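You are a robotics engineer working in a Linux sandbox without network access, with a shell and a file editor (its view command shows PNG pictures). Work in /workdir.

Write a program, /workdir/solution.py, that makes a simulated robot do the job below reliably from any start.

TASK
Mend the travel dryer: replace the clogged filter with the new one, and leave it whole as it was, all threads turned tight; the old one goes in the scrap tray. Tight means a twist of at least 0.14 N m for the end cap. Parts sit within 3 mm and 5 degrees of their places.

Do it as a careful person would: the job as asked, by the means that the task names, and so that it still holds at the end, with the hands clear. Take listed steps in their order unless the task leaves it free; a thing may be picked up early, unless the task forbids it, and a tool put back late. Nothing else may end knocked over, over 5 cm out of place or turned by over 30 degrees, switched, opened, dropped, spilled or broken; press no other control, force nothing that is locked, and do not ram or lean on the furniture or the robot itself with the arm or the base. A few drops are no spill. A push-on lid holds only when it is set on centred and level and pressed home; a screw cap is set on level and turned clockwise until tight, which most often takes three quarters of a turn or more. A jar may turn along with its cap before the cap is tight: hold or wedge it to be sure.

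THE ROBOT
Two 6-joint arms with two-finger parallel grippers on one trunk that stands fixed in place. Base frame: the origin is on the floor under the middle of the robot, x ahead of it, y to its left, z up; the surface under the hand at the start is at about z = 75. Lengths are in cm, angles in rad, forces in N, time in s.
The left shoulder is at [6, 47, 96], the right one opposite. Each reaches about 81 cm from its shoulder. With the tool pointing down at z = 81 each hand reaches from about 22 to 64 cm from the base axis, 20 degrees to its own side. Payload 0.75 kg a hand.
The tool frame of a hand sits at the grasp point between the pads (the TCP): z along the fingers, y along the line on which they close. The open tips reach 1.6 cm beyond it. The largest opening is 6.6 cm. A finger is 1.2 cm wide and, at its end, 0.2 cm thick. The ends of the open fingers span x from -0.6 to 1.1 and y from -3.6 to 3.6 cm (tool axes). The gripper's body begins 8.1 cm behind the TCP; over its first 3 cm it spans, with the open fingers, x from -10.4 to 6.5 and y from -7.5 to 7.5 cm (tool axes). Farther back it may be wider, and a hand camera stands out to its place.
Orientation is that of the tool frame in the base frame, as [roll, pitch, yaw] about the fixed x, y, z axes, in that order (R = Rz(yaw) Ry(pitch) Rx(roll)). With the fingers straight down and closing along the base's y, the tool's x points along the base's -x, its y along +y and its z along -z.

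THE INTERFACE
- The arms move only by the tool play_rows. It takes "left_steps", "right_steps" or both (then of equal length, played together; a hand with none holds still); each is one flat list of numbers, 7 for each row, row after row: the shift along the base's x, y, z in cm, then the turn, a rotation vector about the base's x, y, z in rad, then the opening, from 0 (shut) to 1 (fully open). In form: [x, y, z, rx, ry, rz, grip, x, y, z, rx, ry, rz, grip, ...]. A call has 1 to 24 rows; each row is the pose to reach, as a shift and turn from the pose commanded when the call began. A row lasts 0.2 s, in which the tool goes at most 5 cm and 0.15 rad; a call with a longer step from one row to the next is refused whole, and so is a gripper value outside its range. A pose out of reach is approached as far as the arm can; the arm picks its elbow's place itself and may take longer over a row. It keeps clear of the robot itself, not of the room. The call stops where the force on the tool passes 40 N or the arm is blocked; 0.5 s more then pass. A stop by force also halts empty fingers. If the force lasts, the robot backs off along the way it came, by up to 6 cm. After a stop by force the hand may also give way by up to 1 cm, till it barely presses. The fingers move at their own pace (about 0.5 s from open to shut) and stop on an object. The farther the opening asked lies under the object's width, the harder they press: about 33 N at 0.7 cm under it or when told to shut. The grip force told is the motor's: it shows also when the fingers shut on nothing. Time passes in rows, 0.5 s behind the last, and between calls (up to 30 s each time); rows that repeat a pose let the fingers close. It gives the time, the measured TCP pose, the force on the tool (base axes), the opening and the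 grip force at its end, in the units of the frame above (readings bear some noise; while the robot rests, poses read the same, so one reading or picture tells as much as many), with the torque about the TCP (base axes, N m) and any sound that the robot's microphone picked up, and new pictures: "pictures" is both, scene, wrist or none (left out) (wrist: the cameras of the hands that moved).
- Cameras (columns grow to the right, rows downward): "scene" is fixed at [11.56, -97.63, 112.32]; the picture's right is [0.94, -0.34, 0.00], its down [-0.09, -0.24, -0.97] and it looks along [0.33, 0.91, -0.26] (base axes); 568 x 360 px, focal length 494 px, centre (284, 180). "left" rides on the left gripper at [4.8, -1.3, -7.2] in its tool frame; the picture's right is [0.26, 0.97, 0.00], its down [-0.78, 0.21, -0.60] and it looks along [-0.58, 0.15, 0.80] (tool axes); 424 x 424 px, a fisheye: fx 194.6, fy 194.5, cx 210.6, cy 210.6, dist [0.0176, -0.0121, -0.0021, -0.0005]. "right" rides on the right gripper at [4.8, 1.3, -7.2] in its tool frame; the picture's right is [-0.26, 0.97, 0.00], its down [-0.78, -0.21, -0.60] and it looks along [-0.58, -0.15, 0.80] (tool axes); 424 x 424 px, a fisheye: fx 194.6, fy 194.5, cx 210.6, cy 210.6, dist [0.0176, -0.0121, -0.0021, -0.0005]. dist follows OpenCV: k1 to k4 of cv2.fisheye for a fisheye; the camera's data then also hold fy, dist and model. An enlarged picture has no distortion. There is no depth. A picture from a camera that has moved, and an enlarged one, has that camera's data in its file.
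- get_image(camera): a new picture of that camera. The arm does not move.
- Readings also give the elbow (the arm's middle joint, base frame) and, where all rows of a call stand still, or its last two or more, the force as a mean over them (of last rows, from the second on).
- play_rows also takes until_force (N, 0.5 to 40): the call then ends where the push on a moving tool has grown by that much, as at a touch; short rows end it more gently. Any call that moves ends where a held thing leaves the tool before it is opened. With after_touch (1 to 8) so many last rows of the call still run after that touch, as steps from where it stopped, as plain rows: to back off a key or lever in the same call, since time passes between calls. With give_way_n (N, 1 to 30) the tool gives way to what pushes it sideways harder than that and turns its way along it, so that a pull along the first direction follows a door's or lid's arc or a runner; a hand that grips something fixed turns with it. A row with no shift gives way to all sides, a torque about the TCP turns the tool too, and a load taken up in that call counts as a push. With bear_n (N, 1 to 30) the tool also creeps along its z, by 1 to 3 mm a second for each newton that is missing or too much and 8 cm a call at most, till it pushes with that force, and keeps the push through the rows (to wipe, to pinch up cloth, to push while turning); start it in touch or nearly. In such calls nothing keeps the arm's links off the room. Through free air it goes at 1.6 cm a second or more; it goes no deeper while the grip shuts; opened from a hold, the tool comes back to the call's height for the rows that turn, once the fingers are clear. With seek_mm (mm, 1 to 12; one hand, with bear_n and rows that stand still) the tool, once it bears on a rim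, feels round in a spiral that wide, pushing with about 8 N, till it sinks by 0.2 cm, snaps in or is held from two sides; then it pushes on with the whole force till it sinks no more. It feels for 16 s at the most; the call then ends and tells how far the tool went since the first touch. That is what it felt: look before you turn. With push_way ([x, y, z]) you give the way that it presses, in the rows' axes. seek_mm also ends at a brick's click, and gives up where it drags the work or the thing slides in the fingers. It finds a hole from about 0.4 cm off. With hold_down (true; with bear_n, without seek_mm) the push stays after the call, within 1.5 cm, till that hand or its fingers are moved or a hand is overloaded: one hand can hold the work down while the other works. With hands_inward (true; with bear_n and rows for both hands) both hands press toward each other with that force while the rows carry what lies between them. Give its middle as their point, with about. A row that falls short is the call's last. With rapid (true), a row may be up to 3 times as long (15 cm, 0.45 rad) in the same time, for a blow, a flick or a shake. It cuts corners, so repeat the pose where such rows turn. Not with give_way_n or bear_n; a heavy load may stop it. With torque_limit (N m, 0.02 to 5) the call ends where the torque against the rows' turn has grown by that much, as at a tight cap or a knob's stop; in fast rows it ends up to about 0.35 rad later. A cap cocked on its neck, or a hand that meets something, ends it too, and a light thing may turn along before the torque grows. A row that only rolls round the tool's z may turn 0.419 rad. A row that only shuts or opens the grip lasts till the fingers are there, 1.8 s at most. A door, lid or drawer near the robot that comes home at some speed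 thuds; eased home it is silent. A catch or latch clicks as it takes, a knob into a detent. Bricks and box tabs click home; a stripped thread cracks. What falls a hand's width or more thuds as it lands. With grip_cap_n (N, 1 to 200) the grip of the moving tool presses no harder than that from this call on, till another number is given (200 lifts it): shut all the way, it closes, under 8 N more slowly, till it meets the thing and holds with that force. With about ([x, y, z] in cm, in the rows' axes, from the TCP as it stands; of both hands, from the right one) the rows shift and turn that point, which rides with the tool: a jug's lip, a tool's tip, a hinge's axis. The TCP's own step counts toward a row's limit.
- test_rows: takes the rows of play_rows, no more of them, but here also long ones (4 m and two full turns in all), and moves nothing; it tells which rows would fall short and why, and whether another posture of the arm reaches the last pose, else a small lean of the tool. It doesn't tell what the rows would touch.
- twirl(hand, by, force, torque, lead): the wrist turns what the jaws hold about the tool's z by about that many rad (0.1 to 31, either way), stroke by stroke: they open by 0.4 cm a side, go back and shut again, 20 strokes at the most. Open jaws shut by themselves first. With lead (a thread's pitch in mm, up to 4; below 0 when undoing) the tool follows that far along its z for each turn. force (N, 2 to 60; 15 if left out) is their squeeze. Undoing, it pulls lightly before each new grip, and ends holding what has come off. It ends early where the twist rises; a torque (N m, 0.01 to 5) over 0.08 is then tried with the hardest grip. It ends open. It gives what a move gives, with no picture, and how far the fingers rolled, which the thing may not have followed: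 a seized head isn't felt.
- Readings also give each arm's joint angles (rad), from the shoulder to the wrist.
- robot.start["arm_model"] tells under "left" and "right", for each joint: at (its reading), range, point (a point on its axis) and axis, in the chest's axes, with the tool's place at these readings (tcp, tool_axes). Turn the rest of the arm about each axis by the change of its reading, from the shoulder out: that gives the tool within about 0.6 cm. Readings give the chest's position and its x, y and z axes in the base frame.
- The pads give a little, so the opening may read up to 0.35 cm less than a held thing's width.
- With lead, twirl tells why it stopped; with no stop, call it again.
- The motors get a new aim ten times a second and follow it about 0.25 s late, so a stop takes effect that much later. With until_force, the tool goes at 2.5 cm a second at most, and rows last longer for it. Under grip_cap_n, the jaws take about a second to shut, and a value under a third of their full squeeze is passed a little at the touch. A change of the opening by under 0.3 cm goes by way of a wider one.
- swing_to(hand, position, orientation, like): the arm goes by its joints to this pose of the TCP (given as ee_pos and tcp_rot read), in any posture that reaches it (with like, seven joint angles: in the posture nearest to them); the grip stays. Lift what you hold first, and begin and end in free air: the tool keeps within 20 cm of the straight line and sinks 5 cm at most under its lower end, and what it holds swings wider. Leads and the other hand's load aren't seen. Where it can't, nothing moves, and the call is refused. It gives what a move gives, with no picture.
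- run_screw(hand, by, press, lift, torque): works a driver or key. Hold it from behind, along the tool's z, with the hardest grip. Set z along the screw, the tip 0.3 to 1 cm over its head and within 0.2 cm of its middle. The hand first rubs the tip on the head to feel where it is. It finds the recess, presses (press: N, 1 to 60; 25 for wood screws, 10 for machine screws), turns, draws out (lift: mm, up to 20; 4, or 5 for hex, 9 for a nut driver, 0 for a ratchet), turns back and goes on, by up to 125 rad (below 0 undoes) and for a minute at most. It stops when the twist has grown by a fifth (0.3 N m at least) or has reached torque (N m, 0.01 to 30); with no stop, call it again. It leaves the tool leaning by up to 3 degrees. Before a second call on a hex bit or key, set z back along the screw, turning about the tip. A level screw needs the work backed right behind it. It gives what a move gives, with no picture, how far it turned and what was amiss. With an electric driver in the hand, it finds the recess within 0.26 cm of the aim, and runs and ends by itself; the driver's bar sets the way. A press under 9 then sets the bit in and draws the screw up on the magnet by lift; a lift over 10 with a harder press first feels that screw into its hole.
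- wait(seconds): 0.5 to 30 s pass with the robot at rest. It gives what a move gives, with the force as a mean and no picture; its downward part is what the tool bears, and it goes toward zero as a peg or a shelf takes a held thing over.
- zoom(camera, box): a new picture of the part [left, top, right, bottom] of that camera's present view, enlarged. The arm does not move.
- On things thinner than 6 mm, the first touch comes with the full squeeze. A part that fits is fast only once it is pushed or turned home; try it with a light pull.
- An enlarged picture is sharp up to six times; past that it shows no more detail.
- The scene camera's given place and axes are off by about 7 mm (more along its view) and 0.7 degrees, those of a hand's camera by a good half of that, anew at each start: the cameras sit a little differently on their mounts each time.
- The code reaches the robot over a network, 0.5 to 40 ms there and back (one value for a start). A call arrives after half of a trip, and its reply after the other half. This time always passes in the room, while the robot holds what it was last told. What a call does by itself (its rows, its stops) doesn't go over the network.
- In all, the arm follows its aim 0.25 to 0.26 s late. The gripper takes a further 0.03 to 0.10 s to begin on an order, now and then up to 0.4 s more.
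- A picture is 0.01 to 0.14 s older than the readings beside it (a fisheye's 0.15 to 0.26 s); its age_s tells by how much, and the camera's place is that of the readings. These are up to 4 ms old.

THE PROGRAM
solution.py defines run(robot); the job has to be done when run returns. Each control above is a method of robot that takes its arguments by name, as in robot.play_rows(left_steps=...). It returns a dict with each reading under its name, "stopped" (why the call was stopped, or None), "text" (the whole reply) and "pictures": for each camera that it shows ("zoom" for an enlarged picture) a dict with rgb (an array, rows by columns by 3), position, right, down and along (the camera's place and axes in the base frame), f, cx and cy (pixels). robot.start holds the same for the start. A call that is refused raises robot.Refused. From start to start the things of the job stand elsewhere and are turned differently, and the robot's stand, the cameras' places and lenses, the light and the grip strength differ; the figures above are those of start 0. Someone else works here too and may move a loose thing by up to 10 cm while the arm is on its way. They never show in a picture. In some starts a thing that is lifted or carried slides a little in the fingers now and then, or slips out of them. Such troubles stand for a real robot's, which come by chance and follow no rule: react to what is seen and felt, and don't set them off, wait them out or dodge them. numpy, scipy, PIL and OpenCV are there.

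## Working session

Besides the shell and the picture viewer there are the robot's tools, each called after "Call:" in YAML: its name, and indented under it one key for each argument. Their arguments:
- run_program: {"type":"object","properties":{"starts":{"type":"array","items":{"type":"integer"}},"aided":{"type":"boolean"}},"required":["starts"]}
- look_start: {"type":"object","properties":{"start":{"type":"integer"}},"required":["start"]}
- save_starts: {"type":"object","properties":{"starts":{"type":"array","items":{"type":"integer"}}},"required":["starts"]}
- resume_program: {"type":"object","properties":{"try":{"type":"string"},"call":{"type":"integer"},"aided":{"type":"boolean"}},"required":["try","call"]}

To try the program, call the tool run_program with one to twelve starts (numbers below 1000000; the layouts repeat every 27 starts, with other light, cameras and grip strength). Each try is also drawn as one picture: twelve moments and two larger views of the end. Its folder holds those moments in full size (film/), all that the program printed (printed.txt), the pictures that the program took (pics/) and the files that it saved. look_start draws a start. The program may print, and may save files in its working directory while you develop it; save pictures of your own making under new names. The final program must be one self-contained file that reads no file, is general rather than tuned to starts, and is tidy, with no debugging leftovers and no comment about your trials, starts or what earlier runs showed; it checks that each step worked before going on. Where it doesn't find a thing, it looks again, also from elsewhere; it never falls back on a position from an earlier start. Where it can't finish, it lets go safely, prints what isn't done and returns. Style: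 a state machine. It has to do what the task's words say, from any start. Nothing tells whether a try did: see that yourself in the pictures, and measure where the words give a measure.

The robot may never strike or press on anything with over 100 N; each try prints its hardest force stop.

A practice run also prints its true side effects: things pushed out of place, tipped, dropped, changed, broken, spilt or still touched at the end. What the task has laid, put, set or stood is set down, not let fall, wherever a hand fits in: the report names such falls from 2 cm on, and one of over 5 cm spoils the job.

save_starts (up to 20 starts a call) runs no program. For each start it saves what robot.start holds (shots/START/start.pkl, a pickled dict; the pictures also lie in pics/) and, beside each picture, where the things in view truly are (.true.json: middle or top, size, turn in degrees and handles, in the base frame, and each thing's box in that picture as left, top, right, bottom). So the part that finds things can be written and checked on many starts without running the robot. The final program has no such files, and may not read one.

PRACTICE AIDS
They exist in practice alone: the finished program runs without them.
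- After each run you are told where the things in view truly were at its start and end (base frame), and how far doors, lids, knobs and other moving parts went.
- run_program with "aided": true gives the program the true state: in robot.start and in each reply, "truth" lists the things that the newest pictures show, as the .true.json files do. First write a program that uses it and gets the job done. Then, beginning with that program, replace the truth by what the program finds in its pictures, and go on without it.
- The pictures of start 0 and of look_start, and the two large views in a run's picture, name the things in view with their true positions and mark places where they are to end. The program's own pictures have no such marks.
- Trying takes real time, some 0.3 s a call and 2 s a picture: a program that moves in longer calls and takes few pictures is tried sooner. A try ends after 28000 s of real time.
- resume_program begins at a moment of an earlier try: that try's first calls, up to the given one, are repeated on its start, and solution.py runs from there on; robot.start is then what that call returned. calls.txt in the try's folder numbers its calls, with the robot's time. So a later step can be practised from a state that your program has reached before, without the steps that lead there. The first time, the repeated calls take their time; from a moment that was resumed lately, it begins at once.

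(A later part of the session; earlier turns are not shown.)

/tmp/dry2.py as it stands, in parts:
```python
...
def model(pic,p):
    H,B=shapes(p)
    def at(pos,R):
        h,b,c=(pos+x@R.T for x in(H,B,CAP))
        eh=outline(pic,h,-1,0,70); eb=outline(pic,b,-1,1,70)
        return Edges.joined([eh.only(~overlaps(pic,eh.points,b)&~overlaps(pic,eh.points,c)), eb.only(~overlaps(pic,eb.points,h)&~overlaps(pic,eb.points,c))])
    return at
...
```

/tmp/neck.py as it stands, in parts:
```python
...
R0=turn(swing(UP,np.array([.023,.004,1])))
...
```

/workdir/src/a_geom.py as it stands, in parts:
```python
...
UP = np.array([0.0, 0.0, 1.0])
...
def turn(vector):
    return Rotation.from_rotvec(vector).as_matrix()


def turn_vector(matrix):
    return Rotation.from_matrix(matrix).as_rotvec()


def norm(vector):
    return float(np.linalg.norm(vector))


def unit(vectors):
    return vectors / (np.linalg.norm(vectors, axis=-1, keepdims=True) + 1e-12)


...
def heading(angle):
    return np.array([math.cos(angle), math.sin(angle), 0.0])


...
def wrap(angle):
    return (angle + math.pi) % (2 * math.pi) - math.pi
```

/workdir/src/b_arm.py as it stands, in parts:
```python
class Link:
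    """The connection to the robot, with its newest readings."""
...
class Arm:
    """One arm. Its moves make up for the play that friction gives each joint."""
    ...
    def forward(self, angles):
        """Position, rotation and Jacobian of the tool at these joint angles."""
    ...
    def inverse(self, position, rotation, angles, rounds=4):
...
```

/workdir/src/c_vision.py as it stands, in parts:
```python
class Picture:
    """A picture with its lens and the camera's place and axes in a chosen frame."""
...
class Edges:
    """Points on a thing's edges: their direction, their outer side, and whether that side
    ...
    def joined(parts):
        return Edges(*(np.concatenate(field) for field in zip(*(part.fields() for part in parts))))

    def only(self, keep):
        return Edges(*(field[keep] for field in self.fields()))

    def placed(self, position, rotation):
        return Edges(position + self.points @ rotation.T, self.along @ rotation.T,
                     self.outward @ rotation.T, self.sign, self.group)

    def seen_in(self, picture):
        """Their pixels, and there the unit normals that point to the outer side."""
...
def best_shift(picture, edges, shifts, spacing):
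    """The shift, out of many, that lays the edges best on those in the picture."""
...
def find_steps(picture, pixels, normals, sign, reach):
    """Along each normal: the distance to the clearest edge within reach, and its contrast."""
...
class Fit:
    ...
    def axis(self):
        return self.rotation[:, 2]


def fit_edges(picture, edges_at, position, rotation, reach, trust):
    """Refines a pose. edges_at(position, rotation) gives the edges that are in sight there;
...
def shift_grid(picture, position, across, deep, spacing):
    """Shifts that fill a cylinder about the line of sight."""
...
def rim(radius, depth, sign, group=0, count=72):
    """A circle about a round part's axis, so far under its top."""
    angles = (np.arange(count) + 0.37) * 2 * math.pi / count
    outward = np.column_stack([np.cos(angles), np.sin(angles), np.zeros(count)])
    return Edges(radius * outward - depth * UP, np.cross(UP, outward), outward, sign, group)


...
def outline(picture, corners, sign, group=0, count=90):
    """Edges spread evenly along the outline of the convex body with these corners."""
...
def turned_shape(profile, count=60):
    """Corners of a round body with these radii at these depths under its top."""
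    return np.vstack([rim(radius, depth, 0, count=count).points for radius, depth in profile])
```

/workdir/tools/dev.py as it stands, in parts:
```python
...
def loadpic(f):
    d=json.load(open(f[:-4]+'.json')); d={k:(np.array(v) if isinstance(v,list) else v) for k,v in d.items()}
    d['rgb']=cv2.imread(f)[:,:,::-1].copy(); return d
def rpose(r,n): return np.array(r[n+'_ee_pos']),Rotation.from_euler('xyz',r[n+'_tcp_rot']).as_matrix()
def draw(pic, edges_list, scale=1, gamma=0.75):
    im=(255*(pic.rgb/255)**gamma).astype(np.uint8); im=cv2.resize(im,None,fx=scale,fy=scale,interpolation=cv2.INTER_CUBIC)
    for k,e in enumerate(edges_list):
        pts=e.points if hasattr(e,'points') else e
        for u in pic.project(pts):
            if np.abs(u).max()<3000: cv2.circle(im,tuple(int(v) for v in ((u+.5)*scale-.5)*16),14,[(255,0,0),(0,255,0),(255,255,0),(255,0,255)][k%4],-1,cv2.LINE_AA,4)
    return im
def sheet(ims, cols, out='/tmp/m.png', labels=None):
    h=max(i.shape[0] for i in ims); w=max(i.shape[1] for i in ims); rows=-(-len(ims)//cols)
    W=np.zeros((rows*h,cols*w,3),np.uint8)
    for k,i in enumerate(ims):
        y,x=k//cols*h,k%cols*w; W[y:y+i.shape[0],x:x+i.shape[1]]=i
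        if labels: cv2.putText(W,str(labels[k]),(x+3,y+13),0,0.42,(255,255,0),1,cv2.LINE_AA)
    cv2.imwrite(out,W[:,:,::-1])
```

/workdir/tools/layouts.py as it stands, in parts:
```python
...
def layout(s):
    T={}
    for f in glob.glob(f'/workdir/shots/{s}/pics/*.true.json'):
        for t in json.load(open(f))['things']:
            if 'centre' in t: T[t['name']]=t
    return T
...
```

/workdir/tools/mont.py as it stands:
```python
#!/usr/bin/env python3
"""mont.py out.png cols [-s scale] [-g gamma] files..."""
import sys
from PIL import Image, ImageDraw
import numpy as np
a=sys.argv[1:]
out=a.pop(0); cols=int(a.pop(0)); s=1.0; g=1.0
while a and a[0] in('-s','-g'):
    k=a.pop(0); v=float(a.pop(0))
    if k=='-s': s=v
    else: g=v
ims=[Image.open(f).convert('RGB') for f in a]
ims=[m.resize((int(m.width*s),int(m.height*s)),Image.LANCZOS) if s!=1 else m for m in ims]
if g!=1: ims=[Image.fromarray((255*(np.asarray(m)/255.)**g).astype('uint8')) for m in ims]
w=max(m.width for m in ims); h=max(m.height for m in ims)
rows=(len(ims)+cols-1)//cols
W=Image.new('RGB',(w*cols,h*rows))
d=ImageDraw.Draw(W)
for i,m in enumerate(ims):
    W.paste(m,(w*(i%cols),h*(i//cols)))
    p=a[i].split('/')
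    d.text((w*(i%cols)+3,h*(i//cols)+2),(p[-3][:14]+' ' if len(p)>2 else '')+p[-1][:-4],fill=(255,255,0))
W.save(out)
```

View /tmp/m.png

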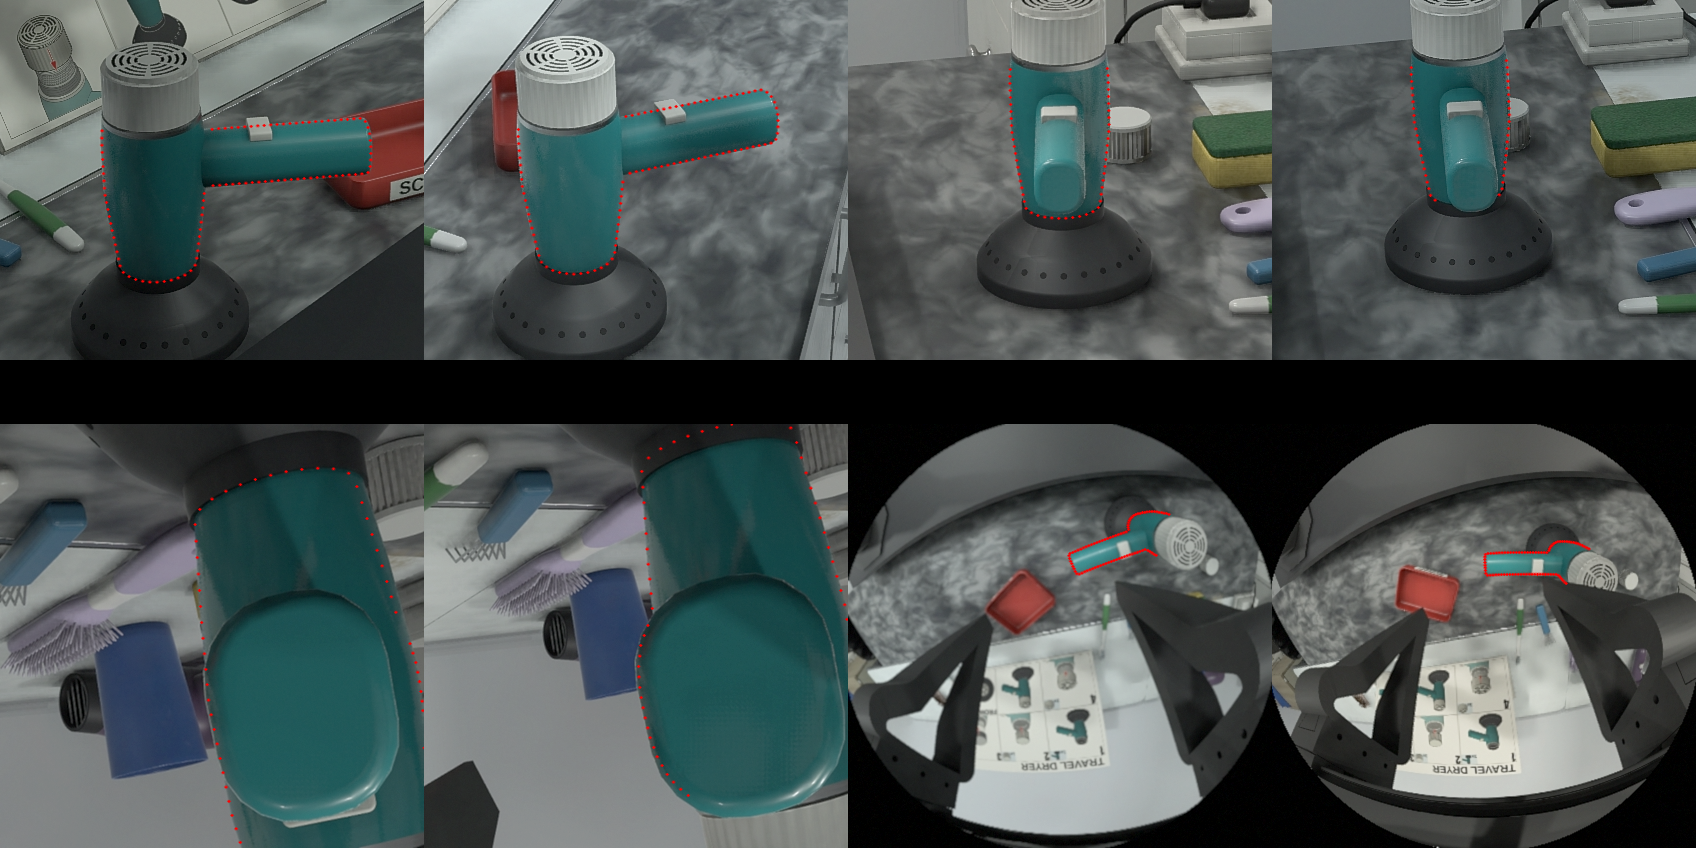

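```bash
cd /workdir; cat > /tmp/parts.py <<'EOF'
exec(open('/tmp/neck.py').read().split("if __name__")[0])
# 014 pictures: nominal camera in json -> recover hand pose from the nominal mount
s0=pickle.load(open('shots/3/start.pkl','rb')); p0,R0h=rpose(s0,'left'); L0=Picture(s0['pictures']['left']); npl=(L0.place-p0)@R0h; nax=turn(turn_vector(R0h.T@L0.axes))
def P2(f):
    d=loadpic(f); q=Picture(d); R=turn(turn_vector(q.axes))@nax.T; p=q.place-R@npl
    out=Picture(d,p+R@place,R@axes); out.hand=(p,R); return out
def resid(pic,E):
    px,n=E.seen_in(pic); o,st=find_steps(pic,px,n,E.sign,3); return o,st
def near(pic,E,lim=0.0):
    to=unit(pic.place-E.points); return E.only((to*E.outward).sum(1)>lim)
def filt(pic,full=False):
    D=turned_shape([(2.06,0),(2.1,.04),(2.1,.26)]); A=turned_shape([(2.06,0),(2.1,.04),(2.1,3)])
    def at(pos,R):
        E=[outline(pic,pos+D@R.T,0,0)]
        if full:
            e=outline(pic,pos+A@R.T,0,1); E.append(e.only((e.points-pos)@R[:,2]<-.5))
        return Edges.joined(E)
    return at
def cage(pic,full=False):
    A=turned_shape([(2.3,0),(2.4,.11),(2.4,1.9)])
    def at(pos,R):
        return Edges.joined([outline(pic,pos+A@R.T,0,1), near(pic,rim(2.3,0,0,0).placed(pos,R),-.3), near(pic,rim(2.4,.11,0,2).placed(pos,R),0.05)])
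    return at
ims=[];lab=[]
def test(f,model,pos,full,R=R0):
    pic=P2(glob.glob(f)[0]); at=model(pic,full); pos=pic.hand[0]-.3*UP if pos is None else np.array(pos)
    sh=best_shift(pic,at(pos,R),shift_grid(pic,pos,.8,.8,.1),.1)
    a=fit_edges(pic,at,pos+sh,R,.12,[1,1,1,1e-4,1e-4,1e-4]); b=fit_edges(pic,at,a.position,R,.08,[1,1,1,.1,.1,1e-4])
    print(f[-8:],a.position,round(a.share,2),'| free',b.position,np.degrees(b.axis[:2]).round(1),round(b.share,2),'tool',((b.position-pic.hand[0])@pic.hand[1]).round(2),np.degrees((b.axis@pic.hand[1])[:2]).round(1))
    ims.append(draw(pic,[at(b.position,b.rotation)])); lab.append(f[-8:])
q='runs/015_start3/pics/'; p='runs/014_start3/pics/'
test(q+'214*png',filt,[31.8,.55,93.15],False); test(q+'216*png',filt,[31.8,.55,93.15],False); test(q+'224*png',filt,None,False); test(q+'229*png',filt,None,True); test(q+'243*png',filt,[38.2,26.9,78],True,np.eye(3))
test(p+'175*png',cage,[31.8,.55,93.45],False); test(p+'180*png',cage,[31.8,.55,93.45],False); test(p+'188*png',cage,None,False); test(p+'191*png',cage,None,False); test(p+'202*png',cage,[29.1,32.8,76.7],False,np.eye(3))
sheet([ims[i] for i in (1,2,3,4,6,7,8,9)],4,labels=[lab[i] for i in (1,2,3,4,6,7,8,9)])
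EOF
python3 /tmp/parts.py
```

```text
/214*png [31.775  0.497 93.173] 0.88 | free [31.774  0.497 93.175] [1.3 0.3] 0.89 tool [-0.02 -0.16  6.12] [0.1 0.4]
/216*png [31.79   0.523 93.085] 0.83 | free [31.794  0.524 93.07 ] [0.9 0. ] 0.86 tool [ 0.02 -0.06  2.7 ] [ 0.3 -0.3]
/224*png [31.895  0.468 93.119] 0.79 | free [31.906  0.475 93.089] [0.6 0. ] 0.79 tool [-0.03  0.    0.63] [ 0.7 -0.2]
/229*png [31.944  0.437 96.06 ] 0.72 | free [31.963  0.441 96.013] [ 0.2 -0.1] 0.82 tool [-0.04  0.    0.65] [ 1.  -0.3]
/243*png [38.256 26.727 77.698] 0.73 | free [38.276 26.728 77.628] [-1.   1.2] 0.74 tool [-0.33 -0.19  3.35] [2.4 0.8]
/175*png [31.879  0.44  93.194] 0.59 | free [31.875  0.432 93.227] [ 1.4 -1.4] 0.62 tool [-0.15 -0.02  6.17] [-0.1 -1.5]
/180*png [31.866  0.54  93.4  ] 0.59 | free [31.837  0.526 93.49 ] [2.4 0.2] 0.79 tool [-0.16 -0.1   2.52] [-0.8  0.3]
/188*png [31.89   0.419 93.508] 0.71 | free [31.886  0.417 93.52 ] [1.5 0.2] 0.73 tool [ 0.02 -0.    0.34] [-0.4 -0.2]
/191*png [31.791  0.368 96.055] 0.69 | free [31.777  0.363 96.086] [2. 0.] 0.77 tool [ 0.03 -0.    0.34] [-0.5 -0.2]
/202*png [28.937 32.851 76.725] 0.68 | free [28.925 32.848 76.742] [1.2 0.4] 0.86 tool [ 0.02 -0.12  3.1 ] [0.2 0.4]
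```

View /tmp/m.png

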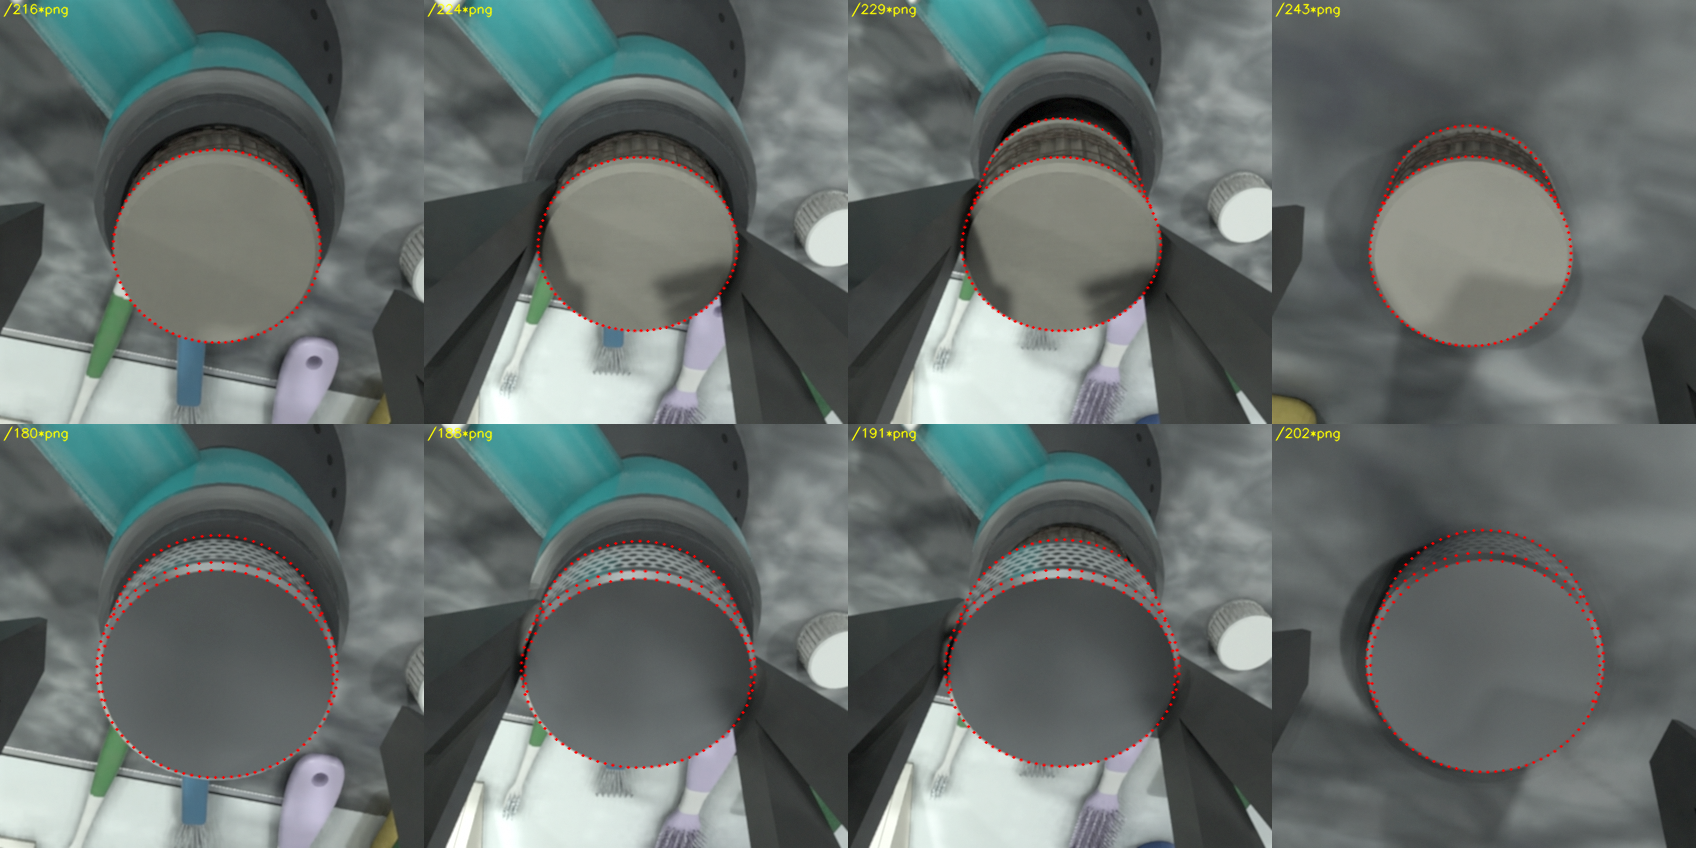

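```bash
cd /workdir; cat > /tmp/ik.py <<'EOF'
exec(open('/workdir/tools/dev.py').read())
sys.path.insert(0,'/workdir/tools'); from layouts import layout
class Rb: pass
def arms(s):
    rb=Rb(); rb.start=pickle.load(open(f'/workdir/shots/{s}/start.pkl','rb')); link=Link(rb); return Arm(link,'left'),Arm(link,'right')
def hold_pose(cap, yaw, beta=1.15, r=11.3, z=87.4):
    u = heading(yaw); zt = -u * math.sin(beta) - UP * math.cos(beta); xt = u * math.cos(beta) - UP * math.sin(beta)
    return np.array([cap[0], cap[1], z]) + r * u, np.column_stack([xt, np.cross(zt, xt), zt])
def solve(A,P,Q):
    best=[]
    for j4 in(-1.2,0,1.2):
      for j5 in(-.8,.8):
        q=A.inverse(P,Q,np.array([-1.,0.,1.8,j4,j5,0]),40); q[[3,5]]=wrap(q[[3,5]]); p,R,_=A.forward(q)
        if norm(p-P)<.1 and (q>A.limits[:,0]).all() and (q<A.limits[:,1]).all(): best.append(q)
    return min(best,key=lambda q:abs(q[3])) if best else None
if __name__=='__main__':
  L,R=arms(0); print(R.angles, R.axes)
  for s in range(27):
    T=layout(s); c=np.array(T['end cap']['centre']); y=math.radians(T['end cap']['yaw']); P,Q=hold_pose(c,y)
    u=heading(y); q=solve(R,P,Q); q2=solve(R,P+8*u+3*UP,Q); q3=solve(R,P+8*u+12*UP,Q)
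    print(s,T['end cap']['yaw'],*(None if v is None else v.round(2) for v in(q,q2,q3)), 'wrist',(P+8*u-20*Q[:,2]).round(0))
EOF
python3 /tmp/ik.py
```

```text
[1.051 0.234 1.251 0.002 1.679 1.047] [[ 0.     0.     1.   ]
 [-0.868  0.497  0.   ]
 [-0.868  0.497  0.   ]
 [ 0.495  0.864  0.085]
 [-0.868  0.497  0.001]
 [-0.012 -0.019 -1.   ]]
0 -80.0 [ 0.71  0.45  2.09 -1.38 -0.93  0.65] [ 0.5   0.3   2.22  1.56  1.05 -2.45] [ 0.5   0.07  2.14  1.39  1.08 -2.1 ] wrist [ 34. -32.  96.]
1 -128.0 [ 1.3   0.3   2.4   0.53 -0.76 -0.23] [ 1.45  0.04  2.66  0.73 -0.79 -0.32] [ 1.45 -0.3   2.55  1.22 -0.53 -0.93] wrist [  8. -27.  96.]
2 -101.0 [ 0.87  0.39  2.22 -0.75 -0.71  0.39] [ 0.71  0.16  2.46 -0.93 -0.78  0.45] [ 0.71 -0.12  2.37 -1.34 -0.62  0.97] wrist [ 25. -30.  96.]
3 -131.0 [ 1.34  0.28  2.46  0.63 -0.8  -0.26] [ 1.54  0.02  2.69  0.88 -0.84 -0.36] [ 1.54 -0.34  2.58  1.36 -0.63 -1.  ] wrist [  7. -28.  96.]
4 -66.0 [ 0.64  0.71  1.56  1.37  1.14 -2.18] [ 0.47  0.62  1.62  1.26  1.28 -2.18] [ 0.47  0.46  1.55  1.2   1.35 -1.95] wrist [ 47. -26.  96.]
5 -39.0 None None None wrist [ 59. -14.  96.]
6 -96.0 [ 0.9   0.53  1.92 -0.96 -0.63  0.6 ] [ 0.77  0.32  2.19 -1.07 -0.73  0.61] [ 0.77  0.09  2.11 -1.43 -0.63  1.06] wrist [ 29. -24.  96.]
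7 -74.0 [ 0.54  0.41  2.19  1.56  1.08 -2.54] [ 0.29  0.29  2.23  1.33  1.22 -2.48] [ 0.29  0.06  2.15  1.23  1.31 -2.17] wrist [ 36. -38.  96.]
8 -96.0 [ 0.79  0.5   2.   -1.06 -0.72  0.62] [ 0.63  0.29  2.23 -1.21 -0.81  0.64] [ 0.63  0.06  2.15 -1.52 -0.75  1.07] wrist [ 32. -28.  96.]
9 -145.0 [ 1.43  0.63  1.73  1.34 -0.75 -0.86] [ 1.58  0.44  1.95 -1.71  0.86  2.31] [ 1.58  0.25  1.88 -1.48  0.85  1.96] wrist [ 6. -8. 96.]
10 -107.0 [ 1.13  0.42  2.15 -0.23 -0.59  0.14] [ 1.09  0.17  2.45 -0.29 -0.64  0.15] [ 1.09 -0.11  2.36 -0.6  -0.3   0.5 ] wrist [ 18. -24.  96.]
11 -84.0 [ 0.81  0.39  2.23 -1.16 -0.86  0.53] [ 0.58  0.2   2.4  -1.39 -0.97  0.59] [ 0.58 -0.07  2.31  1.5   0.95 -2.12] wrist [ 29. -32.  96.]
12 -90.0 [ 0.91  0.43  2.13 -0.97 -0.74  0.51] [ 0.74  0.22  2.36 -1.15 -0.83  0.56] [ 0.74 -0.04  2.28 -1.48 -0.75  1.03] wrist [ 27. -28.  96.]
13 -123.0 [ 1.36  0.51  1.97  0.66 -0.56 -0.43] [ 1.46  0.28  2.26  0.75 -0.64 -0.44] [ 1.46  0.04  2.18  1.18 -0.45 -0.94] wrist [ 10. -16.  96.]
14 -85.0 [ 0.91  0.45  2.09 -1.09 -0.77  0.58] [ 0.73  0.25  2.3  -1.27 -0.87  0.62] [ 0.73  0.01  2.22 -1.55 -0.82  1.05] wrist [ 28. -27.  96.]
15 -60.0 [ 0.61  0.6   1.78  1.33  1.21 -2.32] [ 0.42  0.53  1.78  1.19  1.36 -2.29] [ 0.42  0.36  1.71  1.15  1.45 -2.07] wrist [ 45. -30.  96.]
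16 -80.0 [ 0.72  0.7   1.57  1.56  0.9  -2.16] [ 0.56  0.55  1.75  1.48  1.02 -2.19] [ 0.56  0.38  1.68  1.34  1.06 -1.91] wrist [ 43. -24.  96.]
17 -70.0 [ 0.86  0.78  1.42  1.48  0.93 -2.06] [ 0.71  0.62  1.6   1.42  1.05 -2.11] [ 0.71  0.47  1.53  1.3   1.09 -1.86] wrist [ 41. -17.  96.]
18 -88.0 [ 0.76  0.47  2.06 -1.21 -0.82  0.63] [ 0.57  0.29  2.24 -1.39 -0.92  0.67] [ 0.57  0.05  2.16  1.51  0.9  -2.08] wrist [ 32. -30.  96.]
19 -93.0 [ 0.79  0.57  1.84 -1.2  -0.71  0.75] [ 0.64  0.38  2.08 -1.31 -0.82  0.74] [ 0.64  0.17  2.    1.56  0.78 -2.01] wrist [ 35. -26.  96.]
20 -77.0 [ 0.82  0.69  1.6  -1.53 -0.86  0.97] [ 0.66  0.53  1.79  1.52  0.98 -2.21] [ 0.66  0.36  1.72  1.36  1.01 -1.92] wrist [ 39. -21.  96.]
21 -116.0 [ 1.14  0.37  2.27  0.04 -0.64 -0.02] [ 1.15  0.1   2.56  0.05 -0.67 -0.02] [ 1.15 -0.21  2.46  0.11 -0.27 -0.1 ] wrist [ 15. -26.  96.]
22 -104.0 [ 0.89  0.48  2.03 -0.73 -0.61  0.44] [ 0.78  0.25  2.31 -0.84 -0.69  0.47] [ 0.78  0.    2.23 -1.26 -0.52  0.97] wrist [ 27. -26.  96.]
23 -79.0 [ 0.75  0.64  1.7  -1.52 -0.89  0.9 ] [ 0.58  0.49  1.86  1.51  1.01 -2.25] [ 0.58  0.31  1.79  1.36  1.04 -1.96] wrist [ 40. -25.  96.]
24 -104.0 [ 1.19  0.43  2.14 -0.23 -0.58  0.13] [ 1.15  0.18  2.44 -0.27 -0.63  0.15] [ 1.15 -0.1   2.35 -0.58 -0.3   0.48] wrist [ 17. -23.  96.]
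25 -86.0 [ 0.83  0.59  1.81 -1.3  -0.76  0.8 ] [ 0.67  0.4   2.02 -1.41 -0.87  0.79] [ 0.67  0.2   1.95  1.5   0.86 -2.  ] wrist [ 35. -24.  96.]
26 -55.0 [ 0.76  1.02  0.94  1.22  1.29 -1.87] [ 0.62  0.94  0.99  1.17  1.42 -1.89] [ 0.62  0.83  0.88  1.15  1.51 -1.7 ] wrist [ 52. -15.  96.]
```

```bash
cd /workdir; ls runs/013_start3/film; python3 -c "
from PIL import Image; import glob
f=sorted(glob.glob('runs/013_start3/film/*')); print([Image.open(x).size for x in f[:2]+f[-2:]])"; tools/mont.py /tmp/m.png 2 -s 1.3 -g 0.6 $(ls runs/013_start3/film/* | sed -n '5p;6p;7p;8p')
```

```text
00_0s.png
01_11s.png
02_28s.png
03_40s.png
04_59s.png
05_71s.png
06_87s.png
07_99s.png
08_119s.png
09_135s.png
10_159s.png
11_175s.png
[(640, 400), (640, 400), (640, 400), (640, 400)]
```

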